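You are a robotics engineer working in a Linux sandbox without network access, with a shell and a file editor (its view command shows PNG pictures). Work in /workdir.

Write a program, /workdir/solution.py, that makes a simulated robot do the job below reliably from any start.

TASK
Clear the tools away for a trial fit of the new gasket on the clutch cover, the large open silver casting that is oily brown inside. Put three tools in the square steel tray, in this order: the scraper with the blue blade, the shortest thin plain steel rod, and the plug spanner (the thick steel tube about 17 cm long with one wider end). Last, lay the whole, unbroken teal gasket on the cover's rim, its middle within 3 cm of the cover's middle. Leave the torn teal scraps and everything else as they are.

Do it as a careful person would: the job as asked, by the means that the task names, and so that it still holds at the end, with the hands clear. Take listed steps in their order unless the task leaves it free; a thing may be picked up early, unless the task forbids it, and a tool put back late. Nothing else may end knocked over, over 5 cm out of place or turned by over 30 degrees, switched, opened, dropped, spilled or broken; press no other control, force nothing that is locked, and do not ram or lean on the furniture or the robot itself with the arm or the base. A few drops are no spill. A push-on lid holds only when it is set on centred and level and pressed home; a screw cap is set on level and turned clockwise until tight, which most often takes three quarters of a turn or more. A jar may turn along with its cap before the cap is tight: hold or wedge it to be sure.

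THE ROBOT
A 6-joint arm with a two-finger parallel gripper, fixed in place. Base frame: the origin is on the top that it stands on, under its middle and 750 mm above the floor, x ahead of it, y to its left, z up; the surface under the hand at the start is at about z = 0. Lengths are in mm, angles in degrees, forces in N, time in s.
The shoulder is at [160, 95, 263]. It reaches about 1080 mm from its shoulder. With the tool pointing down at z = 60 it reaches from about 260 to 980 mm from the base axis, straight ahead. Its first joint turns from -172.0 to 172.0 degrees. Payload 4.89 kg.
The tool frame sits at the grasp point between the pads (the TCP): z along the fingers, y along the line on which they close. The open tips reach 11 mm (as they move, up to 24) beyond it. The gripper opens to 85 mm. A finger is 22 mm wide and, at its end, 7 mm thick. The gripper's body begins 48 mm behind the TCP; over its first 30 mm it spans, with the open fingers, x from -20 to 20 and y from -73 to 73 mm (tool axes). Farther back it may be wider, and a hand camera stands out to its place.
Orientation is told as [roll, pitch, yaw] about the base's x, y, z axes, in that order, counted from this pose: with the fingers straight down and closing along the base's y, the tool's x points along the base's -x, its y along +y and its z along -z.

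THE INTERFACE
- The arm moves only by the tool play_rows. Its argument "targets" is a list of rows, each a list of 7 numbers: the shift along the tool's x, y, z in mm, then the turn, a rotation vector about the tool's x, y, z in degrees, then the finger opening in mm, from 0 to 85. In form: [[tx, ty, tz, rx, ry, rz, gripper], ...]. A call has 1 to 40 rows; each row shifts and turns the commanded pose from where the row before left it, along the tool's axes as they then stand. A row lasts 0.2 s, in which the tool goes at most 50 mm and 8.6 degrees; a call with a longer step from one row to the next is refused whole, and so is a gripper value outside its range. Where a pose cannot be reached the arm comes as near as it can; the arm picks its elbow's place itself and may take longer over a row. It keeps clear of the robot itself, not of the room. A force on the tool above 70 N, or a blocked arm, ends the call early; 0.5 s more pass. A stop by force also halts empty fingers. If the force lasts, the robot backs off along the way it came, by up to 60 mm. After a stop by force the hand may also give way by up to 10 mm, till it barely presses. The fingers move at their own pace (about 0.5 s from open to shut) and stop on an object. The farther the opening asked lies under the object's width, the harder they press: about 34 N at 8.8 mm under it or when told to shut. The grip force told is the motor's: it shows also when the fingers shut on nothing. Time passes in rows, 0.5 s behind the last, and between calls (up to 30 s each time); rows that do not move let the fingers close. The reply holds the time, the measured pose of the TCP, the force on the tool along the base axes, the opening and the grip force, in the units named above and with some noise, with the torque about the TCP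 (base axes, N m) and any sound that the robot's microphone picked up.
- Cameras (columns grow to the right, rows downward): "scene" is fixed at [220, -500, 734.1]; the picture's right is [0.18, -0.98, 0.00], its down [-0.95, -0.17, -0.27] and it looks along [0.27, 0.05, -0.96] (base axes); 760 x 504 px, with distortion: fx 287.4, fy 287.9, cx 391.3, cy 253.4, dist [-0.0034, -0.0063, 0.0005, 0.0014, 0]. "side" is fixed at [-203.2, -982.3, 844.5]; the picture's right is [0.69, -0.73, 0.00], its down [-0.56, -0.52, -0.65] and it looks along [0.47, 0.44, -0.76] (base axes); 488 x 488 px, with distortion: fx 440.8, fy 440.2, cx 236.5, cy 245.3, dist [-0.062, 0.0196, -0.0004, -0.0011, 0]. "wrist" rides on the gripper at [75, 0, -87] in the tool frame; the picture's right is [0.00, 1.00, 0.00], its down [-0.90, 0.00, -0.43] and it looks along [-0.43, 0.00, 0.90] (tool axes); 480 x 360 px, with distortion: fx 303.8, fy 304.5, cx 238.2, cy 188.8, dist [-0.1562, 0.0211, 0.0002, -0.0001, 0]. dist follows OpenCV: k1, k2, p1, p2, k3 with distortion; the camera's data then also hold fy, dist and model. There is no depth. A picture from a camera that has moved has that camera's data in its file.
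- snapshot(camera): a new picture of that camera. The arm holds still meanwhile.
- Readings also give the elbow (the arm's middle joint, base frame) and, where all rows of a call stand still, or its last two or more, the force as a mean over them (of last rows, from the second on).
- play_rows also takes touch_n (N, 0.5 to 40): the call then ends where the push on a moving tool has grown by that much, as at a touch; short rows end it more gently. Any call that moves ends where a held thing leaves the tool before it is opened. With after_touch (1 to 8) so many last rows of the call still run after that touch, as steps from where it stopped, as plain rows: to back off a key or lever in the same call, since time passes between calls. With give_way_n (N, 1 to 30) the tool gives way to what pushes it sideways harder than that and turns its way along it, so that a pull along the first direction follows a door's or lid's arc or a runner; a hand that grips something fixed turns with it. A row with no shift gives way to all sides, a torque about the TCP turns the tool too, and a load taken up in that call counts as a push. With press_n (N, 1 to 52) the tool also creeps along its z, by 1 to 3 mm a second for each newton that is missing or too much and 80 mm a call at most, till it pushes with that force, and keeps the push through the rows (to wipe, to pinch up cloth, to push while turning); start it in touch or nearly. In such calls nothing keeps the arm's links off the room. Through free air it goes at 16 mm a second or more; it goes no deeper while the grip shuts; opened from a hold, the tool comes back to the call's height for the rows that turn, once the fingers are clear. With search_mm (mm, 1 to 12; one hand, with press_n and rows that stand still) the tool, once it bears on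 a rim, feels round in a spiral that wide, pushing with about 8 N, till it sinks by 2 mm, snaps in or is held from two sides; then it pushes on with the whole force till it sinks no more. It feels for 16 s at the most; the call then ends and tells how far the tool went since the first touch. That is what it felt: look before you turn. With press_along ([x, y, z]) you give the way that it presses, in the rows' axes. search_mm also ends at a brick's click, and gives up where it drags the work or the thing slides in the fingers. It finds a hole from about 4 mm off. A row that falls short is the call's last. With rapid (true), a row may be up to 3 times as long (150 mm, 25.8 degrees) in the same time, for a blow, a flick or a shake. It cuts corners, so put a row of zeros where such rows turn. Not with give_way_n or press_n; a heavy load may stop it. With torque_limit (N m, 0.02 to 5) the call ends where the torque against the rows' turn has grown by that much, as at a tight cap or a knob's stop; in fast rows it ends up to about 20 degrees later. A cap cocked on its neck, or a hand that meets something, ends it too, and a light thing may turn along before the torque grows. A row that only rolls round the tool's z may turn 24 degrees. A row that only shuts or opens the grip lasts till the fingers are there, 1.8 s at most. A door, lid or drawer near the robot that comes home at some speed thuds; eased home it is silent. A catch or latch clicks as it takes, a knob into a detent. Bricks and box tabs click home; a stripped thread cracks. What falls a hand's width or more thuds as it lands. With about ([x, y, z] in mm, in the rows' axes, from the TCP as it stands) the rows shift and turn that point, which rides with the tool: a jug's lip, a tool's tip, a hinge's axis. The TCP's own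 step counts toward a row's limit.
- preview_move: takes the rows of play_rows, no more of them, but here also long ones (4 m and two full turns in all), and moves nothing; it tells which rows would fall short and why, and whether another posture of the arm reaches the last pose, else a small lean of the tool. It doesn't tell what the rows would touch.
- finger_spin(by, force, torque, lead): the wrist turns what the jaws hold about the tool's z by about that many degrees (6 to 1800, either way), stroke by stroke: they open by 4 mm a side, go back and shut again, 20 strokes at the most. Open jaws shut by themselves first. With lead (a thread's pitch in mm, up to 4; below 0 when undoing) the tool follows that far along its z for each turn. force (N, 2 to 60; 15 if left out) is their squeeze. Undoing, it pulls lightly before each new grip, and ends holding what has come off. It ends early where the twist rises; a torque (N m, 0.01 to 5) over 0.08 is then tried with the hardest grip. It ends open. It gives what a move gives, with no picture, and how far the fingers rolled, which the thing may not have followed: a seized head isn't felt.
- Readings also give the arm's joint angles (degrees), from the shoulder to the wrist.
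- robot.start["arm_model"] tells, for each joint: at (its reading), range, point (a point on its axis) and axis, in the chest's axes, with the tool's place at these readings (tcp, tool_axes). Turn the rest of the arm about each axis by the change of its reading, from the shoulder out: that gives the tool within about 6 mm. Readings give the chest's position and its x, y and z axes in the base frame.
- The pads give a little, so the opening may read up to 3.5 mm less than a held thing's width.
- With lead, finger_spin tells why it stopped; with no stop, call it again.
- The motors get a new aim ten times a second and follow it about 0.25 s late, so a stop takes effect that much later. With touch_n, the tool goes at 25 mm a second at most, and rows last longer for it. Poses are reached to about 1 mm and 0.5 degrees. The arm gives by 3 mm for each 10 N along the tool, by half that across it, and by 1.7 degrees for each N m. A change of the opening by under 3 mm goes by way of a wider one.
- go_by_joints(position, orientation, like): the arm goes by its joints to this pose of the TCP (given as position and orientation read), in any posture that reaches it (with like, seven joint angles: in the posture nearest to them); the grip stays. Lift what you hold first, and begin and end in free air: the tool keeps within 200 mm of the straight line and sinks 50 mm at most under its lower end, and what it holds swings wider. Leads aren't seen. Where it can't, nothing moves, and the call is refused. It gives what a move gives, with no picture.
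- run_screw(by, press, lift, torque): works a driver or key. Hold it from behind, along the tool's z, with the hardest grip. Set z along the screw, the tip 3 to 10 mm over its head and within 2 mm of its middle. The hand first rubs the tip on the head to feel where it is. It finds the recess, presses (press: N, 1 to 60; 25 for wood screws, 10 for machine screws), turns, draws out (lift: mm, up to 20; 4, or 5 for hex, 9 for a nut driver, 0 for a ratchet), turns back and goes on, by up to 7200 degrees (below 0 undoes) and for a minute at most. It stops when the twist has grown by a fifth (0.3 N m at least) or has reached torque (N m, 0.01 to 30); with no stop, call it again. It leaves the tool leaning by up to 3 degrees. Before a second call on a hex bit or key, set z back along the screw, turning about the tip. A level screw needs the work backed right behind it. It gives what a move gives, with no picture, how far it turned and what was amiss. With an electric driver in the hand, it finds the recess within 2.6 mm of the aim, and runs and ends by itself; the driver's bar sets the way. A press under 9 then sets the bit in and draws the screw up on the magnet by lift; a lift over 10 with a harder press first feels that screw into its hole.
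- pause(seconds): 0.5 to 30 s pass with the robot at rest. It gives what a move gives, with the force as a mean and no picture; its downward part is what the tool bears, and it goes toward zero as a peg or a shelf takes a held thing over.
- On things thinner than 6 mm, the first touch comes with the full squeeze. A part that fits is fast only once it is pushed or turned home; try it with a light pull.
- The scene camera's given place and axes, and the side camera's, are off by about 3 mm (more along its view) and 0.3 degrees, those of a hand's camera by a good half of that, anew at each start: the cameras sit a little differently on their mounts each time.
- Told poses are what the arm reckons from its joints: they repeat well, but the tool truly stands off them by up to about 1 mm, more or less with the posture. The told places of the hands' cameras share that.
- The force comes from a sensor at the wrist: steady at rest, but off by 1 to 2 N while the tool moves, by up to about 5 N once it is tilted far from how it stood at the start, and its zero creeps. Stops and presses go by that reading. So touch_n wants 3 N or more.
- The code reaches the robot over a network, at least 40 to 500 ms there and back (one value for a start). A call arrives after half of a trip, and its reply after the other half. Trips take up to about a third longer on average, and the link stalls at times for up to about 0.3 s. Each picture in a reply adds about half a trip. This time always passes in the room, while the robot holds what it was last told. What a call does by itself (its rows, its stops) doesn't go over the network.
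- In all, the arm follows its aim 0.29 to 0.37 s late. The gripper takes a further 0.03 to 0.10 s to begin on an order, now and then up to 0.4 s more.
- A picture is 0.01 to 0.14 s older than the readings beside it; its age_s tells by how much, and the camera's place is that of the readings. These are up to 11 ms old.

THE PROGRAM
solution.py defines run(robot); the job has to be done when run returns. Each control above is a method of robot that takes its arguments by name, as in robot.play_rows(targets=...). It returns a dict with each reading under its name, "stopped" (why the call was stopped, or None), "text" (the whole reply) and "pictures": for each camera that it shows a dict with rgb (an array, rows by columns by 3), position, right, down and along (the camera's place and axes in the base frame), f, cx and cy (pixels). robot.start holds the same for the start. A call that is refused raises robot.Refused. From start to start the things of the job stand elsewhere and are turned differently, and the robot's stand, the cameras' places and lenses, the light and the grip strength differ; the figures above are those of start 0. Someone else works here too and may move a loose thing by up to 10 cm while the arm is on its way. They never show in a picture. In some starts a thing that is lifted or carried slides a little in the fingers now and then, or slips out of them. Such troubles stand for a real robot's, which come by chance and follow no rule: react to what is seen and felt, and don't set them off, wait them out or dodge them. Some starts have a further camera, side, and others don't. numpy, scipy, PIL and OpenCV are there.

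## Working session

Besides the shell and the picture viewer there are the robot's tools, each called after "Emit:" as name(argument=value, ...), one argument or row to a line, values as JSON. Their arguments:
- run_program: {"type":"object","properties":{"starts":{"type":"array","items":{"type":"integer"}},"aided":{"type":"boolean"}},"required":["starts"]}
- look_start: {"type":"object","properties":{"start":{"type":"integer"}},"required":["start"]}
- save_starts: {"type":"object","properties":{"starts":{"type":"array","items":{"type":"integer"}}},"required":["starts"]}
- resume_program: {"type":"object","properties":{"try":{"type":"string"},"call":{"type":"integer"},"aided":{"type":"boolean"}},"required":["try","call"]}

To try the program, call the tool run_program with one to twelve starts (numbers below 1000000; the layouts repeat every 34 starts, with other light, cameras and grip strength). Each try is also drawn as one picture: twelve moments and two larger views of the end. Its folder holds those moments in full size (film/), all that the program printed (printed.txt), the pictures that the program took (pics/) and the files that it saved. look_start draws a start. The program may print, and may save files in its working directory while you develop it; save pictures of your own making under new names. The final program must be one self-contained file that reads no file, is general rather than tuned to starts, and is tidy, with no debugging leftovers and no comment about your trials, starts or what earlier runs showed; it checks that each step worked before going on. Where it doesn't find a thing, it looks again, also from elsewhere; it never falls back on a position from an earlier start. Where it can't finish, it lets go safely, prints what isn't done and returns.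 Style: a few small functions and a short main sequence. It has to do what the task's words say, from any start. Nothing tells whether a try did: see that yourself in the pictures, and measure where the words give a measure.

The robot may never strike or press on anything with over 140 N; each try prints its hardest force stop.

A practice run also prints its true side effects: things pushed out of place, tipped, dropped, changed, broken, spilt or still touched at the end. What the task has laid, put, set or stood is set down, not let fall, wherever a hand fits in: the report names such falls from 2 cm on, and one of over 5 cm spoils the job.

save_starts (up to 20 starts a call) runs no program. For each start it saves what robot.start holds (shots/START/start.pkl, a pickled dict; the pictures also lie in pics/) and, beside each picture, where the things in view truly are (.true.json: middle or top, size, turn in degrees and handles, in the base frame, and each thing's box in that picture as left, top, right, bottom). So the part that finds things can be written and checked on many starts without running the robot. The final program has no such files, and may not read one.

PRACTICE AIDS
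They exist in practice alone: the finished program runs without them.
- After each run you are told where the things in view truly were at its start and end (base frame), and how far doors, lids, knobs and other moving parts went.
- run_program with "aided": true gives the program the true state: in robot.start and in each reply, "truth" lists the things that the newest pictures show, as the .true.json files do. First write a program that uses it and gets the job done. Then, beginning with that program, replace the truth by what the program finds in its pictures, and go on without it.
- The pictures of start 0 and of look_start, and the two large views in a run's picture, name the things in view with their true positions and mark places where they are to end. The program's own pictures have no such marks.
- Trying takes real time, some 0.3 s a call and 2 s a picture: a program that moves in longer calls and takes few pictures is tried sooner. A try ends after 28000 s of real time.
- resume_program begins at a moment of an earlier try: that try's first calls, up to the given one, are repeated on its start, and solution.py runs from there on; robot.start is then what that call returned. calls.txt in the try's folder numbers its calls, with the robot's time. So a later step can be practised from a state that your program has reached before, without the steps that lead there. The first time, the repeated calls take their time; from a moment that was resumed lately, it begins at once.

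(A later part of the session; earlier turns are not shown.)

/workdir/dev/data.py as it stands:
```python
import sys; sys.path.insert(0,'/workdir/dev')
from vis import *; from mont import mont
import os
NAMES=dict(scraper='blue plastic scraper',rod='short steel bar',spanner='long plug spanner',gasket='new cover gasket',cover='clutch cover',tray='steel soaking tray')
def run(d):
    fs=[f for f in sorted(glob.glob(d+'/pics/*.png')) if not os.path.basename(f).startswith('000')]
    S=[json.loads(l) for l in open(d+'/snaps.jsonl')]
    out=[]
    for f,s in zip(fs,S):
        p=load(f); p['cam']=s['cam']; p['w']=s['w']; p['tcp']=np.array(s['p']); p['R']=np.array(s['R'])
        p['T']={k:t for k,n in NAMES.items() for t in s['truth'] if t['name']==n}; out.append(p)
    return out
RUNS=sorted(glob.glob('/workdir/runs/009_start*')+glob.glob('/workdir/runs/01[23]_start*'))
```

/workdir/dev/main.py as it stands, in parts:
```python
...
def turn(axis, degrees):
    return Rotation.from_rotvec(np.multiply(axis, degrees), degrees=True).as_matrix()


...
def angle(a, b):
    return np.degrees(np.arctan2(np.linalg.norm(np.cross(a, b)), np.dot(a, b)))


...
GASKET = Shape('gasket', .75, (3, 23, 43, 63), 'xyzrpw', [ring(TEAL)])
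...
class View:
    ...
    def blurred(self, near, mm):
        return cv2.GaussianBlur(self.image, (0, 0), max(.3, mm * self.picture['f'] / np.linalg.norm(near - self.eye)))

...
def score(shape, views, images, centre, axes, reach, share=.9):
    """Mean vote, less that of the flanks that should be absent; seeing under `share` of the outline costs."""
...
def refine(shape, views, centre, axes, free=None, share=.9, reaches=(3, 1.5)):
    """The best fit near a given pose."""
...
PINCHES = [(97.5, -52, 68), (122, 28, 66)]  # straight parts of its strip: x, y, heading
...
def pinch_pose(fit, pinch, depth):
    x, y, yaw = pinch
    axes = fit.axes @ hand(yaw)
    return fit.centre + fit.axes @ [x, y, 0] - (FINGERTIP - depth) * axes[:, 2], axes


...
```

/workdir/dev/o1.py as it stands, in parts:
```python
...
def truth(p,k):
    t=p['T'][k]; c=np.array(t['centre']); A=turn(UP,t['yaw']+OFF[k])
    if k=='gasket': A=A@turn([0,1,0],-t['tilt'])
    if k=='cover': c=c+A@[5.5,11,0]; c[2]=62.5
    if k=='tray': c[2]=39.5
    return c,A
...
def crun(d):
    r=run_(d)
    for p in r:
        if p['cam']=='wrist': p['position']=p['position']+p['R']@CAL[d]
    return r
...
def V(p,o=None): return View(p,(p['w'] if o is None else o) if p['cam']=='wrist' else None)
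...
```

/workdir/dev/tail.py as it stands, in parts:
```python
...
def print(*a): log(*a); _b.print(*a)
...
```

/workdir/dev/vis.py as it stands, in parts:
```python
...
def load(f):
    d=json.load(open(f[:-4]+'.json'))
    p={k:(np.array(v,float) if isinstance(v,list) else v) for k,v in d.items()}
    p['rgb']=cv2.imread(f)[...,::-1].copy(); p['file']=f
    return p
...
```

```bash
cd /workdir && cut -c1-170 runs/015_start31/log.txt; echo; grep -n "gasket\|lower\|Setback\|cover\|STOP" runs/015_start48/log.txt | cut -c1-170 | tail -32; ls runs/015_start48 runs/015_start48/pics | head -80 | tr '\n' ' '
```

```text
   0.0 #0   guesses []
  13.2 #8 survey shift [0.9 1.6 0.6]
  13.2 #8   guesses [(0.53, 362, -943, 40)]
  20.3 #12   stereo tray s0.69 at [ 361.7 -943.3   39.5] yaw 82.9 tilt 0.0 ERR [ 0.6 -2.6  0. ] -0.1 others [0.44, 0.37, 0.37, 0.33]
  20.3 #12   guesses [(0.93, 413, -194, 70), (0.74, 439, -216, 12), (0.6, 508, -285, 12)]
  31.2 #13   OFF [3.6 0.2 2.1] [ 440.1 -159.6  207.2]
  32.9 #16   stereo scraper s0.94 at [ 413.9 -193.6   70.9] yaw -45.4 tilt 1.0 ERR [-1.  -0.5 -2.1] -0.4 others [0.65, 0.64, 0.43, 0.43]
  32.9 #16   pose [ 379.9 -152.3   84.6] lean 5 tilt 19
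  35.1 #18   confirm scraper s0.93 moved 0.3
  38.2 #19   lower gap -0.2 [ 380.5 -151.6   84.4] [0.5, -1.2, 1.5]
  39.5 #20   fingers 0 -> 32.9 34.9 [-0.5, -1.4, 1.7]
  40.7 #21   fingers 44 -> 44.3 0.0 [-0.6, -1.6, 1.5]
  40.7 #21 Setback: the fingers did not close on the scraper
  48.7 #26   stereo tray s0.68 at [ 361.8 -943.6   39.5] yaw 82.9 tilt 0.0 ERR [ 0.5 -2.3  0. ] -0.1 others [0.36, 0.36, 0.34, 0.34]
  54.3 #27   OFF [ 2.6 -0.6 -3.3] [ 441.3 -160.1  208.1]
  56.0 #30   stereo scraper s0.95 at [ 412.9 -192.4   73.6] yaw -45.7 tilt 0.3 ERR [-2.6 -1.8  0.6] -0.7 others [0.66, 0.64, 0.42, 0.37]
  56.0 #30   pose [ 379.  -150.9   87.8] lean 5 tilt 19
  58.3 #32   confirm scraper s0.94 moved 1.8
  61.5 #33   lower gap -0.5 [ 378.6 -150.8   87.3] [0.4, -1.4, 1.8]
  63.5 #34   fingers 0 -> 31.6 32.7 [-0.3, -0.9, 6.4]
  63.5 #34   pose [ 325.2 -896.7   30.5] lean 7 tilt 7
  72.2 #37   lower gap -0.3 [ 324.9 -896.9  110.2] [0.2, 0.1, 0.9]
  72.2 #38   confirm tray s0.65 moved 4.2
  77.4 #39   lower gap 13.8 [ 325.9 -899.    34.3] [0.4, 0.8, 1.9]
  78.6 #40   fingers 34 -> 34.1 0.0 [0.6, 0.2, 1.0]
  85.1 #46   stereo tray s0.70 at [ 361.9 -943.6   39.5] yaw 83.0 tilt 0.0 ERR [ 0.4 -2.4  0. ] -0.0 others [0.45, 0.45, 0.38, 0.37]
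  85.1 #46   stereo scraper s0.95 at [ 359.5 -941.6   15.9] yaw -51.7 tilt 1.3 ERR [-3.5  0.9  0.9] 0.3 others [0.47, 0.46, 0.44]
  85.1 #46 Done: put the scraper in the tray
  89.4 #50   stereo tray s0.68 at [ 361.8 -943.5   39.5] yaw 82.8 tilt 0.0 ERR [ 0.5 -2.5  0. ] -0.2 others [0.43, 0.37, 0.37, 0.35]
  89.4 #50   guesses [(0.89, 463, -141, 62), (0.39, 81, -457, 62)]
  98.5 #51   OFF [ 1.3  0.4 -2.9] [417.8 -84.7 343.3]
 100.1 #54   stereo clutch cover s0.94 at [ 462.6 -141.7   62.5] yaw -44.6 tilt 0.0 ERR [-3.2 -1.2  0. ] 0.4 others [0.28, 0.28, 0.28, 0.28]
 102.1 #56   guesses [(0.75, 475, -131, 15), (0.64, 392, -234, 15), (0.66, 577, -241, 15)]
 106.0 #60   stereo short rod s0.77 at [ 469.4 -128.5   25.5] yaw 158.8 tilt 0.8 ERR [-1.7 -0.1  1.5] -0.5 others [0.48, 0.45, 0.29]
 106.0 #60   pose [ 456.3 -120.8   39.6] lean 12 tilt 16
 110.4 #62   lower gap -0.5 [ 456.  -120.3   84.1] [1.4, 1.1, 1.7]
 110.4 #63   confirm short rod s0.57 moved 1.8
 113.8 #64   lower gap 2.1 [ 456.6 -121.5   41.7] [1.1, -0.5, 1.5]
 115.0 #65   fingers 0 -> 9.6 34.8 [0.6, 0.6, 1.7]
 115.0 #65   pose [ 378.4 -909.5   31.2] lean 13 tilt 13
 123.7 #67   OFF [ 2.4  0.4 -1.8] [ 378.4 -909.5  115. ]
 124.5 #68   lower gap 0.5 [ 378.7 -910.2  111.7] [1.1, 0.7, 0.3]
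 124.5 #69   confirm tray s0.66 moved 2.9
 130.0 #70   lower gap 7.7 [ 377.9 -909.2   28.9] [1.3, -0.2, 2.5]
 131.1 #71   fingers 16 -> 15.5 0.1 [1.6, 0.5, 2.3]
 137.7 #77   stereo tray s0.68 at [ 361.8 -943.5   39.5] yaw 82.9 tilt 0.0 ERR [ 0.5 -2.5  0. ] -0.1 others [0.43, 0.43, 0.37, 0.37]
 137.7 #77   stereo short rod s0.61 at [ 381.1 -932.     8. ] yaw 127.6 tilt 0.8 ERR [  3.4 -10.2  -1. ] -0.7 others [0.52, 0.47, 0.33, 0.28]
 137.7 #77 Done: put the short rod in the tray
 141.7 #81   stereo tray s0.69 at [ 362.  -943.5   39.5] yaw 83.0 tilt 0.0 ERR [ 0.4 -2.5  0. ] 0.0 others [0.43, 0.43, 0.37, 0.37]
 141.7 #81   guesses [(0.88, 596, -480, 10), (0.69, 543, -490, 10), (0.63, 570, -777, 10)]
 149.5 #82   OFF [ 1.7 -1.8 -0.7] [ 621.1 -512.   147.2]
 151.2 #85   stereo plug spanner s0.81 at [ 597.5 -479.5   10.2] yaw -140.5 tilt 0.9 ERR [-4.5 -4.7  0.2] -0.0 others [0.41, 0.31]
 151.2 #85   pose [ 642.3 -442.7   24.9] lean 0 tilt 0
 158.6 #87   lower gap -0.3 [ 642.3 -443.    69.6] [0.2, -0.1, 1.0]
 158.6 #88   confirm plug spanner s0.69 moved 2.2
 161.8 #89   lower gap 0.4 [ 642.4 -443.    25.3] [0.3, -0.2, 1.5]
 163.0 #90   fingers 0 -> 19.5 34.8 [0.4, -0.5, 1.9]
 163.0 #90   pose [ 418.6 -898.1   30.6] lean 9 tilt 14
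 171.9 #93   lower gap 0.1 [ 419.3 -897.7  110.7] [0.5, -0.5, -0.5]
 171.9 #94   confirm tray s0.92 moved 2.1
 177.4 #95   lower gap 12.5 [ 418.6 -898.2   33.1] [0.8, -0.9, 2.7]
 178.8 #96   fingers 26 -> 26.0 0.0 [0.6, -0.2, 1.2]
 186.2 #102   stereo tray s0.70 at [ 361.8 -943.6   39.5] yaw 82.9 tilt 0.0 ERR [ 0.5 -2.3  0. ] -0.1 others [0.42, 0.4, 0.36, 0.36]
 186.2 #102   stereo plug spanner s0.62 at [ 372.1 -921.     8.9] yaw 128.7 tilt 1.7 ERR [-14.7 -24.8 -23.1] -95.8 others [0.59, 0.46, 0.41, 0.34]
 186.2 #102 Done: put the plug spanner in the tray
 192.9 #103   OFF [1.4 0.1 2.2] [417.7 -85.  343.3]
 194.4 #106   stereo clutch cover s0.93 at [ 462.5 -141.7   62.5] yaw -44.6 tilt 0.0 ERR [-2.6 -0.6  0. ] 0.4 others [0.28, 0.27, 0.25, 0.23]
 194.4 #106   guesses [(0.96, 87, -456, 43), (0.79, 464, -141, 62), (0.38, 503, -156, 4)]
 210.8 #110   stereo gasket s0.96 at [  87.2 -455.6   43.3] yaw -44.7 tilt 7.3 ERR [-1.6  0.4  0.3] 0.3 others [0.34, 0.34, 0.3, 0.25]
 216.2 #112   confirm gasket s0.99 moved 1.7
 220.6 #113   lower gap -0.4 [ 118.6 -558.8   68. ] [0.0, 0.6, 1.9]
 222.0 #114   fingers 0 -> 6.5 33.8 [-0.1, 0.7, 1.8]
 233.3 #119   confirm clutch cover s0.75 moved 2.0
 242.0 #120   lower gap 9.4 [ 493.5 -245.8   86.3] [-0.2, 0.2, 1.9]
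 243.2 #121   fingers 12 -> 12.7 0.0 [0.0, -0.1, 0.8]
 249.0 #126   stereo gasket s0.89 at [ 460.6 -142.1   62.4] yaw -43.5 tilt 1.4 ERR [ 1.1 -1.8 -0.6] 0.5 others [0.35, 0.34, 0.29, 0.29]
 249.0 #126 Done: lay the gasket on the cover
 249.0 #126 end cpu 35

9:  46.5 #19   lower gap -1.0 [ 377.8 -225.2   86. ] [0.0, 0.3, 1.0]
13:  57.8 #23   lower gap -0.0 [ 330.6 -862.8  110.1] [-0.5, -0.2, 0.0]
15:  64.7 #25   lower gap 9.1 [ 331.  -862.8   29.2] [-0.3, -0.3, 1.2]
23:  94.0 #40   stereo clutch cover s0.96 at [ 464.8 -211.1   62.5] yaw -44.8 tilt 0.0 ERR [-2.7  1.5  0. ] 0.2 others [0.27, 0.26, 0.23, 0.22]
27: 109.5 #48   lower gap -0.3 [ 456.6 -192.9   85.6] [0.1, 0.5, 0.6]
29: 113.9 #50   lower gap 0.9 [ 455.6 -193.    41.8] [0.3, 0.8, 0.9]
33: 126.5 #54   lower gap -0.6 [ 300.  -908.   110.5] [-0.3, 0.4, -0.8]
35: 133.2 #56   lower gap 9.6 [ 300.2 -907.4   30.7] [-0.2, -0.2, 1.4]
45: 171.7 #73   lower gap 0.2 [ 648.6 -514.4   70.1] [-0.4, 0.1, 0.4]
47: 176.1 #75   lower gap -0.4 [ 648.7 -514.1   24.5] [-0.3, -0.3, 0.0]
50: 189.3 #79   lower gap -0.9 [ 265.4 -926.3  108.6] [-0.1, -0.2, -1.2]
52: 196.0 #81   lower gap 11.4 [ 264.9 -927.9   30.9] [-1.1, -1.5, 0.9]
58: 218.2 #92   stereo clutch cover s0.96 at [ 465.  -211.1   62.5] yaw -44.8 tilt 0.0 ERR [-2.6  1.6  0. ] 0.2 others [0.27, 0.25, 0.23, 0.22]
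60: 236.9 #96   stereo gasket s0.97 at [  88.3 -526.9   42.7] yaw -45.2 tilt 7.4 ERR [-0.6  1.  -0.3] -0.2 others [0.33, 0.33, 0.26, 0.22]
61: 243.1 #98   confirm gasket s0.99 moved 2.3
62: 248.7 #99   lower gap -0.7 [ 118.1 -630.6   67.4] [-0.2, 0.3, 0.6]
64: 264.3 #105   confirm clutch cover s0.77 moved 1.0
65: 271.3 #106   lower gap 74.2 [ 496.8 -316.3  151.1] [-1.0, -0.6, 0.0]
66: 271.3 #106 Setback: the gasket met something above the rim
67: 285.8 #109   lower gap 2.2 [ 117.8 -631.4   69.6] [0.4, -0.1, 3.9]
70: 298.1 #115   stereo clutch cover s0.96 at [ 464.9 -210.1   62.5] yaw -44.3 tilt 0.0 ERR [-2.6  1.6  0. ] 0.7 others [0.26, 0.24, 0.24, 0.22]
71: 306.2 #119   stereo gasket s0.97 at [  87.9 -525.8   42.2] yaw -45.2 tilt 7.4 ERR [-0.2  1.5 -0.8] -0.2 others [0.33, 0.32, 0.27, 0.24]
72: 312.5 #121   confirm gasket s0.99 moved 2.0
73: 318.2 #122   lower gap -0.8 [ 117.8 -629.3   66.8] [-0.2, 0.4, 0.4]
76: 333.6 #128   confirm clutch cover s0.79 moved 1.2
77: 343.9 #129   lower gap 9.9 [ 498.4 -316.9   86.8] [0.2, 0.6, 1.5]
79: 353.9 #135   stereo gasket s0.97 at [ 464.3 -212.8   63.1] yaw -44.1 tilt 1.0 ERR [ 0.8 -0.4  0.1] -0.1 others [0.35, 0.34, 0.32, 0.3]
80: 353.9 #135 Done: lay the gasket on the cover
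runs/015_start48: calls.txt film film.png log.txt pics printed.txt snaps.jsonl solution.py  runs/015_start48/pics: 000_scene.json 000_scene.png 000_side.json 000_side.png 000_wrist.json 000_wrist.png 002_wrist.json 002_wrist.png 005_wrist.json 005_wrist.png 007_wrist.json 007_wrist.png 010_wrist.json 010_wrist.png 013_wrist.json 013_wrist.png 015_wrist.json 015_wrist.png 018_wrist.json 018_wrist.png 020_wrist.json 020_wrist.png 023_wrist.json 023_wrist.png 031_wrist.json 031_wrist.png 039_wrist.json 039_wrist.png 041_wrist.json 041_wrist.png 044_wrist.json 044_wrist.png 047_wrist.json 047_wrist.png 050_wrist.json 050_wrist.png 052_wrist.json 052_wrist.png 055_wrist.json 055_wrist.png 057_wrist.json 057_wrist.png 060_wrist.json 060_wrist.png 064_wrist.json 064_wrist.png 072_wrist.json 072_wrist.png 080_wrist.json 080_wrist.png 082_wrist.json 082_wrist.png 084_wrist.json 084_wrist.png 087_wrist.json 087_wrist.png 090_wrist.json 090_wrist.png 092_wrist.json 092_wrist.png 096_wrist.json 096_wrist.png 104_wrist.json 104_wrist.png 111_wrist.json 111_wrist.png 113_wrist.json 113_wrist.png 116_wrist.json 
```

```bash
cd /workdir && sed -n 100,112p runs/015_start48/calls.txt | cut -c1-260; python3 - <<'E'
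import pickle,glob
s=pickle.load(open(sorted(glob.glob('/workdir/shots/*/start.pkl'))[0],'rb'))
print(s['arm_model'])
E
grep -h "ERR" runs/01[45]_start*/log.txt | awk '{for(i=1;i<=NF;i++) if($i=="stereo"){print $(i+1)}}' | sort | uniq -c; for d in runs/01[45]_start*; do echo $d; grep -h "survey shift" $d/log.txt; grep -h "stereo" $d/log.txt | grep -v "stereo tray" | sed 's/others.*//' | cut -c12-140; done | head -90
```

```text
100 250.7 s play_rows
101 255.6 s play_rows
102 256.1 s snapshot
103 264.3 s play_rows
104 264.7 s snapshot
105 265.6 s snapshot
106 271.3 s play_rows
107 272.7 s play_rows
108 280.1 s play_rows
109 285.8 s play_rows
110 287.4 s play_rows
111 289.7 s play_rows
112 295.4 s play_rows
{'at': [-46.34, -7.14, 0.0, 123.42, 116.19, 90.02, -46.43], 'range': [[-170.0, 170.0], [-95.0, 112.0], [0.0, 0.0], [2.0, 164.0], [-66.0, 273.0], [-170.0, 170.0], [-175.0, 175.0]], 'point': [[60.0, 0.0, 0.0], [159.8, 95.3, 0.0], [159.8, 95.3, 0.0], [28.6, 43.1, 421.7], [271.2, -211.2, 248.2], [363.1, -123.6, 248.2], [432.0, -195.8, 148.0]], 'axis': [[0.0, 0.0, 1.0], [0.7235, 0.6903, 0.0], [0.0, 0.0, 0.0], [0.7235, 0.6903, 0.0], [-0.7235, -0.6903, 0.0], [-0.6903, 0.7235, 0.0016], [-0.0014, 0.0009, -1.0]], 'slides': [False, False, False, False, False, False, False], 'tcp': [431.8, -195.7, 6.0], 'tool_axes': [[-1.0, -0.0014, 0.0014], [-0.0014, 1.0, 0.0009], [-0.0014, 0.0009, -1.0]]}
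     15 clutch
     15 gasket
     14 plug
     15 scraper
     14 short
     43 tray
runs/014_start30
  16.2 #8 survey shift [ 0.4 -0.8 -1. ]
  stereo scraper s0.94 at [ 448.8 -228.4   74.9] yaw -45.0 tilt 0.8 ERR [-2.  -1.1  1.9] 0.0 
  stereo scraper s0.94 at [ 311.8 -903.9   17.1] yaw -50.7 tilt 1.0 ERR [-4.6  0.9  2.1] 0.3 
  stereo clutch cover s0.95 at [ 499.2 -176.2   62.5] yaw -44.8 tilt 0.0 ERR [-2.4  0.3  0. ] 0.2 
  stereo short rod s0.79 at [ 505.8 -163.8   25.4] yaw 159.0 tilt 0.2 ERR [-1.2 -0.2  1.4] -0.3 
  stereo short rod s0.56 at [ 323.7 -869.8   53. ] yaw 129.3 tilt 1.0 ERR [-26.5  -1.5  44. ] -1.0 
  stereo plug spanner s0.87 at [ 633.6 -515.2    9.4] yaw -141.3 tilt 0.7 ERR [-4.9 -3.5 -0.6] -0.8 
  stereo plug spanner s0.53 at [ 329.4 -892.2    5.7] yaw 129.1 tilt 3.8 ERR [-14.  -24.1 -20.3] -103.4 
  stereo clutch cover s0.95 at [ 499.2 -176.    62.5] yaw -44.7 tilt 0.0 ERR [-2.5  0.4  0. ] 0.3 
  stereo gasket s0.97 at [ 122.6 -490.6   42.8] yaw -45.1 tilt 6.5 ERR [-2.7  0.7 -0.2] -0.1 
   stereo gasket s0.91 at [ 498.  -174.4   61.8] yaw -44.2 tilt 0.3 ERR [ 0.3 -0.2 -1.2] 0.8 
runs/015_start31
  13.2 #8 survey shift [0.9 1.6 0.6]
  stereo scraper s0.94 at [ 413.9 -193.6   70.9] yaw -45.4 tilt 1.0 ERR [-1.  -0.5 -2.1] -0.4 
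  stereo scraper s0.95 at [ 412.9 -192.4   73.6] yaw -45.7 tilt 0.3 ERR [-2.6 -1.8  0.6] -0.7 
  stereo scraper s0.95 at [ 359.5 -941.6   15.9] yaw -51.7 tilt 1.3 ERR [-3.5  0.9  0.9] 0.3 
  stereo clutch cover s0.94 at [ 462.6 -141.7   62.5] yaw -44.6 tilt 0.0 ERR [-3.2 -1.2  0. ] 0.4 
  stereo short rod s0.77 at [ 469.4 -128.5   25.5] yaw 158.8 tilt 0.8 ERR [-1.7 -0.1  1.5] -0.5 
  stereo short rod s0.61 at [ 381.1 -932.     8. ] yaw 127.6 tilt 0.8 ERR [  3.4 -10.2  -1. ] -0.7 
  stereo plug spanner s0.81 at [ 597.5 -479.5   10.2] yaw -140.5 tilt 0.9 ERR [-4.5 -4.7  0.2] -0.0 
   stereo plug spanner s0.62 at [ 372.1 -921.     8.9] yaw 128.7 tilt 1.7 ERR [-14.7 -24.8 -23.1] -95.8 
   stereo clutch cover s0.93 at [ 462.5 -141.7   62.5] yaw -44.6 tilt 0.0 ERR [-2.6 -0.6  0. ] 0.4 
   stereo gasket s0.96 at [  87.2 -455.6   43.3] yaw -44.7 tilt 7.3 ERR [-1.6  0.4  0.3] 0.3 
   stereo gasket s0.89 at [ 460.6 -142.1   62.4] yaw -43.5 tilt 1.4 ERR [ 1.1 -1.8 -0.6] 0.5 
runs/015_start32
  11.8 #8 survey shift [-0.4 -0.8  1. ]
  stereo scraper s0.95 at [ 413.8 -193.2   72.8] yaw -45.4 tilt 0.2 ERR [-2.1 -0.9 -0.2] -0.4 
  stereo scraper s0.94 at [ 187.2 -853.3   19.4] yaw -84.8 tilt 2.2 ERR [-2.8 -1.6  4.4] 0.2 
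  stereo clutch cover s0.94 at [ 462.8 -141.2   62.5] yaw -44.9 tilt 0.0 ERR [-3.4 -0.7  0. ] 0.1 
  stereo short rod s0.79 at [ 469.9 -128.8   25.2] yaw 159.2 tilt 2.0 ERR [-1.1 -0.2  1.2] -0.1 
  stereo short rod s0.62 at [ 156.5 -863.8    3.8] yaw 94.9 tilt 2.8 ERR [-0.3 -0.5 -5.2] -0.4 
  stereo plug spanner s0.80 at [ 596.4 -480.8    5.6] yaw -142.6 tilt 4.2 ERR [-2.2 -3.7 -4.4] -2.1 
  stereo plug spanner s0.54 at [ 149.5 -918.9   13.1] yaw -43.0 tilt 0.5 ERR [-20.6 -41.4 -12.9] -34.5 
  stereo clutch cover s0.95 at [ 462.9 -141.2   62.5] yaw -44.9 tilt 0.0 ERR [-3.3 -0.6  0. ] 0.1 
  stereo gasket s0.97 at [  88.9 -456.4   42.7] yaw -45.2 tilt 7.4 ERR [ 0.2  1.  -0.3] -0.2 
   stereo gasket s0.97 at [ 463.3 -140.2   62.3] yaw -45.8 tilt 1.1 ERR [-0.3 -0.6 -0.7] -0.8 
runs/015_start33
  12.9 #8 survey shift [ 0.5  1.6 -0.9]
  stereo scraper s0.96 at [ 451.2 -228.4   71.1] yaw -45.2 tilt 0.3 ERR [-0.3  0.5 -1.9] -0.2 
  stereo scraper s0.96 at [ 355.4 -918.7   10.3] yaw -33.3 tilt 2.3 ERR [-1.5 -0.6 -4.7] 0.7 
  stereo clutch cover s0.96 at [ 500.7 -176.1   62.5] yaw -44.6 tilt 0.0 ERR [-1.4  1.4  0. ] 0.4 
  stereo short rod s0.74 at [ 506.9 -163.5   26.2] yaw 159.8 tilt 0.5 ERR [-0.2  0.4  2.2] 0.5 
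  stereo short rod s0.76 at [ 366.6 -894.    12.9] yaw 145.1 tilt 0.9 ERR [-8.7 -9.4  3.9] -1.2 
  stereo plug spanner s0.77 at [ 634.  -515.8    6.8] yaw -140.9 tilt 2.7 ERR [-4.9 -2.8 -3.2] -0.4 
  stereo plug spanner s0.74 at [ 370.2 -899.2    5.1] yaw 146.6 tilt 0.2 ERR [ 17.   26.3 -16.9] 79.1 
  stereo clutch cover s0.96 at [ 500.7 -176.1   62.5] yaw -44.6 tilt 0.0 ERR [-1.4  1.4  0. ] 0.4 
  stereo gasket s0.97 at [ 124.  -492.7   42.4] yaw -44.8 tilt 7.0 ERR [-0.3  0.2 -0.6] 0.2 
   stereo gasket s0.97 at [ 500.1 -177.6   65.8] yaw -44.7 tilt 0.1 ERR [ 1.2 -1.   2.8] 0.3 
runs/015_start36
  12.6 #8 survey shift [ 2.2 -0.5 -1.2]
  stereo scraper s0.94 at [ 414.1 -193.6   74.1] yaw -45.0 tilt 0.2 ERR [-1.6 -1.1  1.1] -0.0 
  stereo scraper s0.94 at [ 344.7 -982.3    9.8] yaw -33.0 tilt 0.9 ERR [-0.3 -1.8 -5.2] 2.0 
  stereo clutch cover s0.95 at [ 464.2 -142.1   62.5] yaw -44.7 tilt 0.0 ERR [-1.7 -0.3  0. ] 0.3 
  stereo short rod s0.78 at [ 472.7 -130.    23. ] yaw 158.8 tilt 1.2 ERR [ 1.9 -0.4 -1. ] -0.5 
  stereo short rod s0.66 at [ 354.4 -957.4   12.4] yaw 146.7 tilt 5.9 ERR [ -7.2 -10.1   3.4] 0.4 
  stereo plug spanner s0.81 at [ 595.8 -482.6    9.7] yaw -139.6 tilt 4.7 ERR [-0.6 -2.6 -0.3] 0.9 
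  stereo plug spanner s0.72 at [ 358.6 -960.8   11.4] yaw 146.2 tilt 2.6 ERR [-12.9 -27.2 -12.6] -104.3 
  stereo clutch cover s0.95 at [ 464.2 -141.9   62.5] yaw -44.7 tilt 0.0 ERR [-1.9 -0.2  0. ] 0.3 
  stereo gasket s0.96 at [  88.  -455.7   43.7] yaw -44.9 tilt 6.8 ERR [-0.9  0.9  0.7] 0.1 
   stereo gasket s0.92 at [ 461.5 -145.2   63.1] yaw -44.9 tilt 0.6 ERR [-0.2 -1.9  0.1] 0.1 
runs/015_start48
  14.8 #8 survey shift [-0.3 -0.5 -0.8]
  stereo scraper s0.94 at [ 415.4 -263.5   72.5] yaw -45.5 tilt 0.9 ERR [-0.8 -0.1 -0.5] -0.5 
  stereo scraper s0.96 at [ 332.5 -920.7    9.2] yaw -86.4 tilt 0.8 ERR [ 2.6 -1.6 -5.8] 0.6 
  stereo clutch cover s0.96 at [ 464.8 -211.1   62.5] yaw -44.8 tilt 0.0 ERR [-2.7  1.5  0. ] 0.2 
  stereo short rod s0.77 at [ 470.1 -198.6   26.8] yaw 158.8 tilt 0.4 ERR [-1.4  1.   2.8] -0.5 
  stereo short rod s0.65 at [ 291.4 -982.6   11.4] yaw 139.9 tilt 0.7 ERR [ 57.8 -11.9   2.4] 45.6 
  stereo plug spanner s0.76 at [ 601.  -547.     8.3] yaw -145.2 tilt 2.5 ERR [-8.8 -4.4 -1.7] -4.7 
  stereo plug spanner s0.56 at [ 289.8 -982.2    5.2] yaw 136.3 tilt 8.6 ERR [-30.4 -48.3 -21.8] 144.8 
  stereo clutch cover s0.96 at [ 465.  -211.1   62.5] yaw -44.8 tilt 0.0 ERR [-2.6  1.6  0. ] 0.2 
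  stereo gasket s0.97 at [  88.3 -526.9   42.7] yaw -45.2 tilt 7.4 ERR [-0.6  1.  -0.3] -0.2 
   stereo clutch cover s0.96 at [ 464.9 -210.1   62.5] yaw -44.3 tilt 0.0 ERR [-2.6  1.6  0. ] 0.7 
   stereo gasket s0.97 at [  87.9 -525.8   42.2] yaw -45.2 tilt 7.4 ERR [-0.2  1.5 -0.8] -0.2 
   stereo gasket s0.97 at [ 464.3 -212.8   63.1] yaw -44.1 tilt 1.0 ERR [ 0.8 -0.4  0.1] -0.1 
runs/015_start57
  14.1 #8 survey shift [-0.2  2.  -1.1]
  stereo scraper s0.93 at [ 413.8 -262.9   71.8] yaw -45.1 tilt 1.0 ERR [-2.3 -0.8 -1.2] -0.1 
  stereo scraper s0.93 at [  306.5 -1010.2    13.4] yaw -122.8 tilt 0.4 ERR [ 0.1 -1.7 -1.6] -1.8 
  stereo clutch cover s0.96 at [ 462.8 -211.7   62.5] yaw -44.6 tilt 0.0 ERR [-3.7 -0.3  0. ] 0.4 
  stereo short rod s0.78 at [ 468.2 -198.8   27.6] yaw 158.9 tilt 0.7 ERR [-3.   0.1  3.6] -0.4 
  stereo short rod s0.68 at [  282.1 -1005.9     5.9] yaw 58.1 tilt 5.9 ERR [ 2.6  9.5 -3.1] -3.2 
  stereo plug spanner s0.80 at [ 596.3 -551.2    6.7] yaw -142.4 tilt 3.2 ERR [-2.5 -4.1 -3.3] -1.9 
  stereo plug spanner s0.57 at [ 288.4 -997.5    3.5] yaw 56.9 tilt 4.1 ERR [-16.9  20.6 -22.5] 101.4 
  stereo clutch cover s0.96 at [ 462.5 -211.9   62.5] yaw -44.5 tilt 0.0 ERR [-3.8 -0.7  0. ] 0.5 
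  stereo gasket s0.96 at [  87.  -527.2   43. ] yaw -44.7 tilt 6.8 ERR [-1.3 -0.1 -0. ] 0.3 
   stereo gasket s0.93 at [ 460.9 -212.5   63.2] yaw -43.6 tilt 1.5 ERR [ 0.3 -1.8  0.2] 0.4 
```

```bash
cd /workdir && ls runs/015_start48/pics | tail -32 | grep png | tr '\n' ' '; ls runs/015_start48/film | tr '\n' ' '; cat dev/mont.py; python3 - <<'E'
import json
S=[json.loads(l) for l in open('/workdir/runs/015_start48/snaps.jsonl')]
for i,s in enumerate(S):
    g=[t for t in s['truth'] if 'gasket' in t['name']]
    if i>32: print(i,s['cam'],[round(x) for x in s['p']],g[0]['centre'],g[0].get('tilt'),g[0]['yaw'])
E
```

```text
121_wrist.png 123_wrist.png 125_wrist.png 130_scene.png 132_scene.png 133_wrist.png 143_wrist.png 145_wrist.png 147_wrist.png 149_wrist.png 152_wrist.png 156_scene.png 158_scene.png 159_wrist.png 164_wrist.png 167_wrist.png 00_0s.png 01_22s.png 02_56s.png 03_76s.png 04_97s.png 05_125s.png 06_151s.png 07_188s.png 08_234s.png 09_265s.png 10_326s.png 11_355s.png import sys,cv2,numpy as np,glob
def mont(files,out,cols=3,scale=1.0):
    ims=[cv2.imread(f) if isinstance(f,str) else f for f in files]
    h=max(i.shape[0] for i in ims); w=max(i.shape[1] for i in ims)
    res=[]
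    for f,i in zip(files,ims):
        c=np.zeros((h,w,3),np.uint8); c[:i.shape[0],:i.shape[1]]=i if i.ndim==3 else i[...,None]
        c=cv2.resize(c,None,fx=scale,fy=scale,interpolation=cv2.INTER_CUBIC if scale>1 else cv2.INTER_AREA)
        if isinstance(f,str): cv2.putText(c,f.split('/')[-1][:-4],(3,14),0,0.45,(0,255,255),1)
        res.append(c)
    while len(res)%cols: res.append(np.zeros_like(res[0]))
    cv2.imwrite(out,np.vstack([np.hstack(res[i:i+cols]) for i in range(0,len(res),cols)]))
if __name__=='__main__':
    mont(sys.argv[4:],sys.argv[1],int(sys.argv[2]),float(sys.argv[3]))
33 wrist [125, -463, 322] [88.0, -528.0, 43.0] 7 -45.0
34 wrist [44, -507, 329] [88.0, -528.0, 43.0] 7 -45.0
35 wrist [119, -631, 138] [88.0, -528.0, 43.0] 7 -45.0
36 scene [117, -630, 227] [88.0, -538.0, 159.0] 27 -41.0
37 scene [497, -316, 226] [462.0, -218.0, 170.0] 21 -41.0
38 wrist [497, -316, 226] [462.0, -218.0, 170.0] 21 -41.0
39 wrist [427, -148, 345] [87.0, -527.0, 43.0] 7 -45.0
40 wrist [393, -217, 343] [87.0, -527.0, 43.0] 7 -45.0
41 wrist [123, -462, 323] [87.0, -527.0, 43.0] 7 -45.0
42 wrist [44, -507, 329] [87.0, -527.0, 43.0] 7 -45.0
43 wrist [117, -630, 138] [87.0, -527.0, 43.0] 7 -45.0
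44 scene [118, -628, 228] [87.0, -523.0, 203.0] 7 -45.0
45 scene [496, -314, 227] [461.0, -209.0, 216.0] 1 -44.0
46 wrist [496, -314, 227] [461.0, -209.0, 216.0] 1 -44.0
47 wrist [428, -148, 343] [464.0, -212.0, 63.0] 0 -44.0
48 wrist [393, -216, 343] [464.0, -212.0, 63.0] 0 -44.0
```

```bash
cd /workdir && python3 dev/mont.py view/s48.png 2 1.0 runs/015_start48/pics/130_scene.png runs/015_start48/pics/132_scene.png runs/015_start48/pics/156_scene.png runs/015_start48/pics/158_scene.png; ls dev; sed -n 1,60p dev/o7.py
```

```text
aided1.py
aided2.py
aided3.py
base.py
bike.npy
cal.pkl
coverH.npy
data.py
e1.py
e2.py
e3.py
g1.py
g2.py
gasket.npz
main.py
mont.py
o1.py
o2.py
o3.py
o4.py
o5.py
o6.py
o7.py
o8.py
see.py
slides.py
t1.py
t2.py
t3.py
t4.py
t5.py
t6.py
tail.py
vis.py
from o1 import *
SAGS=np.arange(0,61,5)
def sag_scores(view,p,R,c,A):
    pivot=p+R[:,2]*12; im=[view.blurred(pivot,2)]; out=[]
    for d in SAGS:
        T=turn(R[:,0],d); cc=pivot+T@(p+R@c-pivot)
        out.append(max(score(GASKET,[view],im,cc+[x,y,0]@view.axes,T@R@A,4) for x,y in product((-6,-3,0,3,6),repeat=2)))
    return np.array(out)
def one(d):
    r=crun(d); out=[]
    f=refine(GASKET,[V(r[37]),V(r[38])],*truth(r[37],'gasket'))
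    c,A=r[41]['R'].T@(f.centre-r[41]['tcp']),r[41]['R'].T@f.axes
    for i in (43,45):
        p=r[i]; row=d[-7:]+' %3d'%p['position'][0]
        for pre in (0,12,22):
            T=turn([1,0,0],-pre); pv=np.array([0,0,12.])
            s=sag_scores(V(p),p['tcp'],p['R'],pv+T@(c-pv),T@A)
            row+=' | level %.2f sag %.2f at %2d'%(s[:2].max(),s[2:].max(),SAGS[2+s[2:].argmax()])
        T=turn(p['R'][:,0],20); row+=' z %.0f'%(T@p['R']@c-p['R']@c)[2]
        out.append(row)
    return out
if __name__=='__main__':
    for o in Pool(2).map(one,RUNS[12:]):
        for l in o: print(l)
```

View /workdir/view/s48.png

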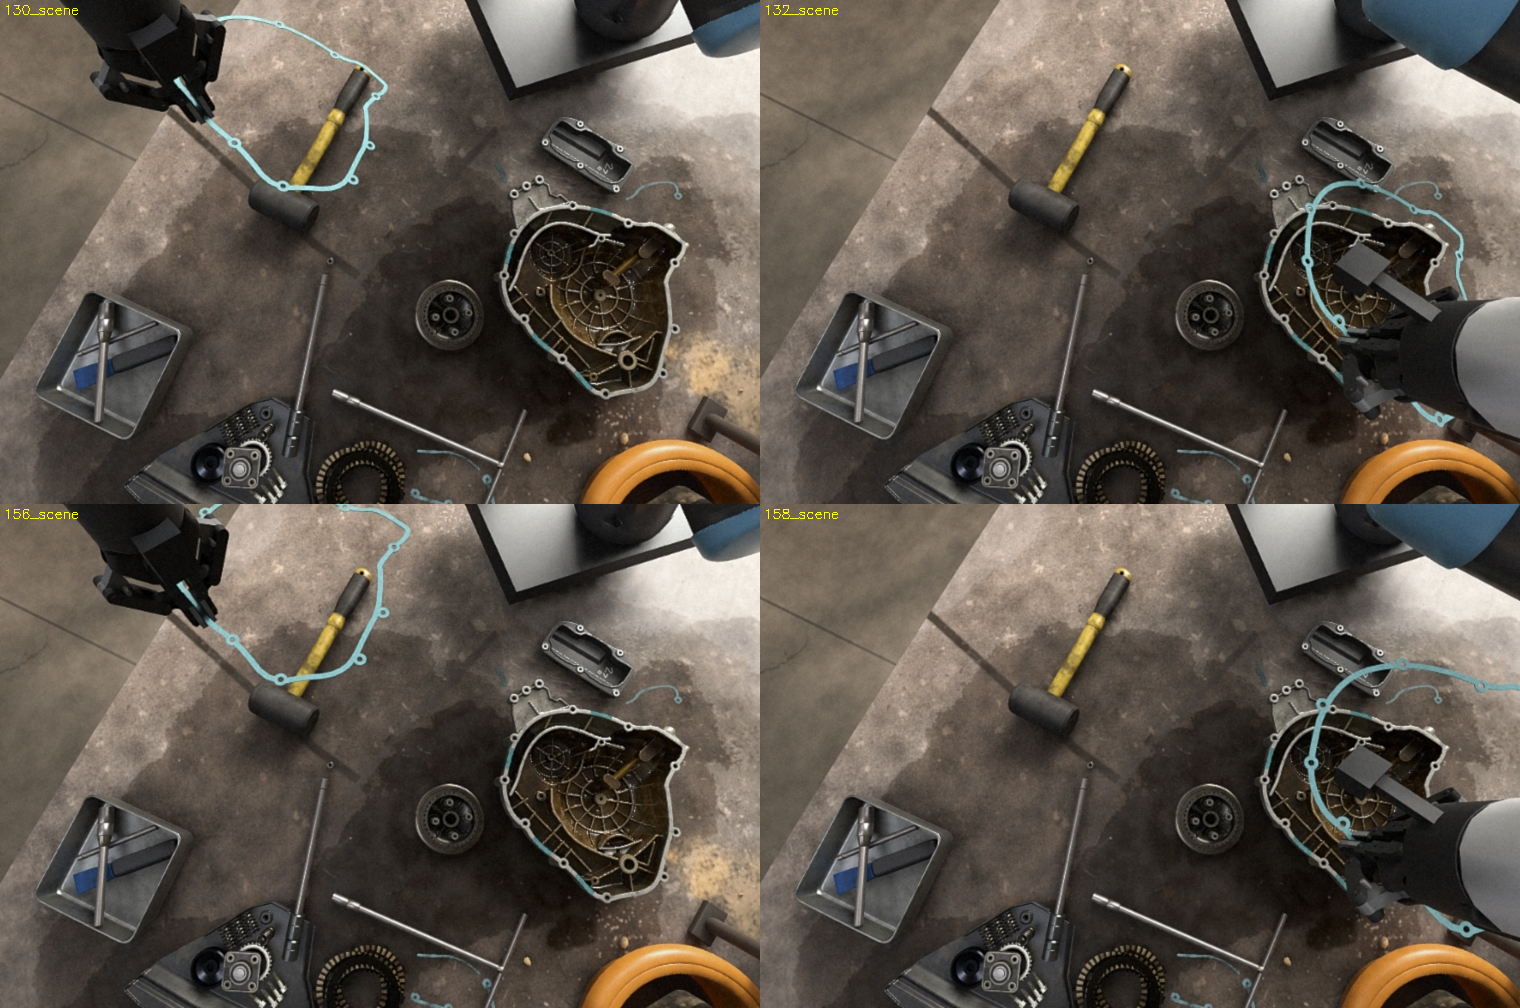

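```bash
cd /workdir && cat > dev/o9.py <<'E'
from o1 import *
NEW=sorted(glob.glob('/workdir/runs/01[45]_start*'))
def nrun(d):
    r=run_(d); S=[json.loads(l) for l in open(d+'/snaps.jsonl')]
    for p,s in zip(r,S):
        if p['cam']=='wrist': p['position']=p['position']+p['R']@s['shift']
    return r
def one(d):
    r=nrun(d); out=[]
    for i,p in enumerate(r):
        if p['cam']=='scene':
            if r[i-1]['cam']=='wrist':
                f=refine(GASKET,[V(r[i-3]),V(r[i-2])],*truth(r[i-2],'gasket'))
                pos,ax=pinch_pose(f,PINCHES[0],12); c,A=ax.T@(f.centre-pos),ax.T@f.axes
            v=V(p); im=[v.blurred(p['tcp'],2)]; pv=np.array([0,0,c[2]])
            def match(sag,x,y):
                axes=p['R']@turn([1,0,0],sag)
                return score(GASKET,[v],im,p['tcp']+p['R']@pv+axes@(c-pv)+[x,y,0]@v.axes,axes@A,4)
            s=[max(match(g,x,y) for x,y in product(range(-6,7,3),repeat=2)) for g in range(0,45,3)]
            t=p['T']['gasket']
            g=refine(GASKET,[v],p['tcp']+p['R']@c,p['R']@A,share=.5,reaches=(4,2))
            out.append('%s %d cam %s tilt %s level %.2f sag %.2f at %d | free %.2f %s'%(d[-7:],i,p['position'].round(),t['tilt'],max(s[:4]),max(s[4:]),12+3*np.argmax(s[4:]),g.score,(g.centre-t['centre']).round()))
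    return out
if __name__=='__main__':
    for o in Pool(2).map(one,NEW):
        for l in o: print(l)
E
python3 dev/o9.py
```

```text
start30 36 cam [ 400. -650.  734.] tilt 7 level 0.70 sag 0.24 at 12 | free 0.71 [ 3. -6.  6.]
start30 37 cam [ 400. -650.  734.] tilt 2 level 0.68 sag 0.33 at 12 | free 0.76 [ 3. -8.  7.]
start31 41 cam [ 400. -650.  734.] tilt 7 level 0.71 sag 0.30 at 12 | free 0.70 [-2. -1. -2.]
start31 42 cam [ 400. -650.  734.] tilt 1 level 0.74 sag 0.28 at 12 | free 0.67 [-4.  1. -2.]
start32 36 cam [  50. -650.  734.] tilt 7 level 0.63 sag 0.28 at 15 | free 0.63 [-1.  0.  3.]
start32 37 cam [  50. -650.  734.] tilt 0 level 0.58 sag 0.14 at 21 | free 0.51 [-2.  5.  1.]
start33 36 cam [ 220. -500.  734.] tilt 7 level 0.41 sag 0.26 at 12 | free 0.41 [3. 0. 4.]
start33 37 cam [ 220. -500.  734.] tilt 2 level 0.40 sag 0.22 at 12 | free 0.44 [ 1. -0.  8.]
start36 36 cam [  50. -500.  574.] tilt 7 level 0.34 sag 0.20 at 27 | free 0.36 [-2.  2. -7.]
start36 37 cam [  50. -500.  574.] tilt 1 level 0.56 sag 0.26 at 27 | free 0.75 [1. 1. 1.]
start48 36 cam [ 400. -500.  574.] tilt 27 level 0.27 sag 0.37 at 24 | free 0.27 [ 2. 11. 39.]
start48 37 cam [ 400. -500.  574.] tilt 21 level 0.22 sag 0.31 at 21 | free 0.31 [-2.  7. 40.]
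start48 44 cam [ 400. -500.  574.] tilt 7 level 0.71 sag 0.34 at 12 | free 0.86 [ 1.  1. -0.]
start48 45 cam [ 400. -500.  574.] tilt 1 level 0.55 sag 0.32 at 12 | free 0.79 [ 2. -2. -0.]
start57 36 cam [ 400. -500.  734.] tilt 7 level 0.75 sag 0.32 at 12 | free 0.83 [-1. -0. -1.]
start57 37 cam [ 400. -500.  734.] tilt 2 level 0.37 sag 0.32 at 12 | free 0.38 [-3.  3. -6.]
```

```bash
cd /workdir && cat > dev/o10.py <<'E'
from o9 import *
def trial(v,p,c,A):
    pv=np.array([0,0,c[2]]); fits=[]
    for sag in range(0,60,8):
        axes=p['R']@turn([1,0,0],sag)
        fits.append(refine(GASKET,[v],p['tcp']+p['R']@pv+axes@(c-pv),axes@A,reaches=(8,4)))
    b=max(fits,key=lambda f:f.score)
    dz=(b.centre-p['tcp']-p['R']@c)
    return 'best %.2f ang %.0f shift %s | first %.2f'%(b.score,angle(b.axes[:,2],(p['R']@A)[:,2]),dz.round(),fits[0].score)
def one(d):
    new=d in NEW
    r=nrun(d) if new else crun(d); out=[]
    for i,p in enumerate(r):
        if p['cam']=='scene' and (new or i in (43,45)):
            if new and r[i-1]['cam']=='wrist' or not new:
                k=i-3 if new else 37
                f=refine(GASKET,[V(r[k]),V(r[k+1])],*truth(r[k],'gasket'))
                pos,ax=pinch_pose(f,PINCHES[0],12) if new else (r[41]['tcp'],r[41]['R']); c,A=ax.T@(f.centre-pos),ax.T@f.axes
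            t0=time.time(); s=trial(V(p),p,c,A)
            out.append('%s %d cam %s tilt %2s %s %.1fs'%(d[-11:],i,p['position'].round().astype(int),p['T']['gasket']['tilt'],s,time.time()-t0))
    return out
def safe(d):
    try: return one(d)
    except Exception as e: return [d+' '+repr(e)]
if __name__=='__main__':
    for o in Pool(2).map(safe,NEW+RUNS):
        for l in o: print(l)
E
python3 dev/o10.py
```

```text
014_start30 36 cam [ 400 -650  734] tilt  7 best 0.73 ang 1 shift [ 2. -6.  7.] | first 0.73 0.6s
014_start30 37 cam [ 400 -650  734] tilt  2 best 0.76 ang 2 shift [ 2. -5.  5.] | first 0.76 0.5s
015_start31 41 cam [ 400 -650  734] tilt  7 best 0.75 ang 2 shift [-4.  1. -5.] | first 0.75 0.5s
015_start31 42 cam [ 400 -650  734] tilt  1 best 0.76 ang 2 shift [-4. -3.  1.] | first 0.76 0.5s
015_start32 36 cam [  50 -650  734] tilt  7 best 0.64 ang 1 shift [-1.  2.  0.] | first 0.64 0.6s
015_start32 37 cam [  50 -650  734] tilt  0 best 0.60 ang 1 shift [-1.  7. -0.] | first 0.60 0.5s
015_start33 36 cam [ 220 -500  734] tilt  7 best 0.47 ang 7 shift [ 4. -4.  1.] | first 0.43 0.5s
015_start33 37 cam [ 220 -500  734] tilt  2 best 0.45 ang 5 shift [ 5.  2. -5.] | first 0.45 0.5s
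015_start36 36 cam [  50 -500  574] tilt  7 best 0.36 ang 31 shift [ -3.  -7. -31.] | first 0.31 0.5s
015_start36 37 cam [  50 -500  574] tilt  1 best 0.59 ang 2 shift [ 2.  2. -2.] | first 0.59 0.5s
015_start48 36 cam [ 400 -500  574] tilt 27 best 0.85 ang 21 shift [  0. -11. -45.] | first 0.37 0.5s
015_start48 37 cam [ 400 -500  574] tilt 21 best 0.68 ang 22 shift [ -0. -14. -39.] | first 0.22 0.5s
015_start48 44 cam [ 400 -500  574] tilt  7 best 0.77 ang 1 shift [1. 1. 1.] | first 0.77 0.5s
015_start48 45 cam [ 400 -500  574] tilt  1 best 0.57 ang 0 shift [ 2. -4.  2.] | first 0.57 0.6s
015_start57 36 cam [ 400 -500  734] tilt  7 best 0.84 ang 1 shift [-2. -0. -2.] | first 0.84 0.5s
015_start57 37 cam [ 400 -500  734] tilt  2 best 0.43 ang 6 shift [ -5.   3. -12.] | first 0.42 0.5s
012_start15 43 cam [ 400 -650  734] tilt  7 best 0.71 ang 2 shift [-6.  1.  3.] | first 0.71 0.6s
012_start15 45 cam [ 400 -650  734] tilt  1 best 0.78 ang 1 shift [-7. -2.  2.] | first 0.78 0.5s
013_start17 43 cam [  50 -500  574] tilt  7 best 0.29 ang 34 shift [  0. -13. -40.] | first 0.28 0.6s
013_start17 45 cam [  50 -500  574] tilt  3 best 0.81 ang 2 shift [  7.  11. -13.] | first 0.81 0.5s
013_start18 43 cam [ 220 -500  734] tilt  6 best 0.43 ang 4 shift [ 1. -2. -5.] | first 0.43 0.5s
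013_start18 45 cam [ 220 -500  734] tilt  1 best 0.44 ang 3 shift [ 1.  1. -7.] | first 0.44 0.4s
013_start19 43 cam [  50 -500  574] tilt  8 best 0.29 ang 10 shift [  7.  -3. -14.] | first 0.28 0.7s
013_start19 45 cam [  50 -500  574] tilt  1 best 0.80 ang 0 shift [ 4.  4. -2.] | first 0.80 0.4s
013_start20 43 cam [220 500 734] tilt 10 best 0.51 ang 4 shift [-1.  6. -4.] | first 0.51 0.5s
013_start20 45 cam [220 500 734] tilt  4 best 0.87 ang 4 shift [ -1.  -1. -12.] | first 0.87 0.5s
013_start21 43 cam [ 400 -500  734] tilt  7 best 0.77 ang 1 shift [-5.  4.  1.] | first 0.77 0.6s
013_start21 45 cam [ 400 -500  734] tilt  1 best 0.37 ang 19 shift [  8.   4. -51.] | first 0.33 0.5s
013_start22 43 cam [ 400 -650  734] tilt  7 best 0.76 ang 1 shift [ -0.   6. -12.] | first 0.76 0.5s
013_start22 45 cam [ 400 -650  734] tilt  1 best 0.78 ang 2 shift [ 1. -0. -0.] | first 0.78 0.5s
013_start24 43 cam [ 400 -500  574] tilt  7 best 0.85 ang 2 shift [-8. -1. -2.] | first 0.85 0.5s
013_start24 45 cam [ 400 -500  574] tilt  0 best 0.69 ang 2 shift [-6. -1.  2.] | first 0.69 0.5s
013_start25 43 cam [ 400 -650  574] tilt  6 best 0.76 ang 1 shift [-4. -0.  5.] | first 0.76 0.6s
013_start25 45 cam [ 400 -650  574] tilt  0 best 0.72 ang 1 shift [-4. -3.  7.] | first 0.72 0.5s
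013_start26 43 cam [ 220 -500  734] tilt  7 best 0.45 ang 3 shift [-2.  4. -0.] | first 0.45 0.5s
013_start26 45 cam [ 220 -500  734] tilt  1 best 0.44 ang 5 shift [  4.  11. -31.] | first 0.41 0.5s
013_start27 43 cam [ 400 -650  734] tilt  7 best 0.75 ang 2 shift [ -9.   4. -10.] | first 0.75 0.6s
013_start27 45 cam [ 400 -650  734] tilt  0 best 0.79 ang 2 shift [-2. -3.  4.] | first 0.79 0.5s
013_start28 43 cam [  50 -500  574] tilt  7 best 0.27 ang 38 shift [ -6. -25. -61.] | first 0.26 0.7s
013_start28 45 cam [  50 -500  574] tilt  1 best 0.86 ang 2 shift [-2.  2.  1.] | first 0.86 0.5s
013_start29 43 cam [ 400 -500  734] tilt  7 best 0.73 ang 1 shift [-3. 11.  1.] | first 0.73 0.6s
013_start29 45 cam [ 400 -500  734] tilt  0 best 0.34 ang 6 shift [-1. 10. -6.] | first 0.33 0.7s
```

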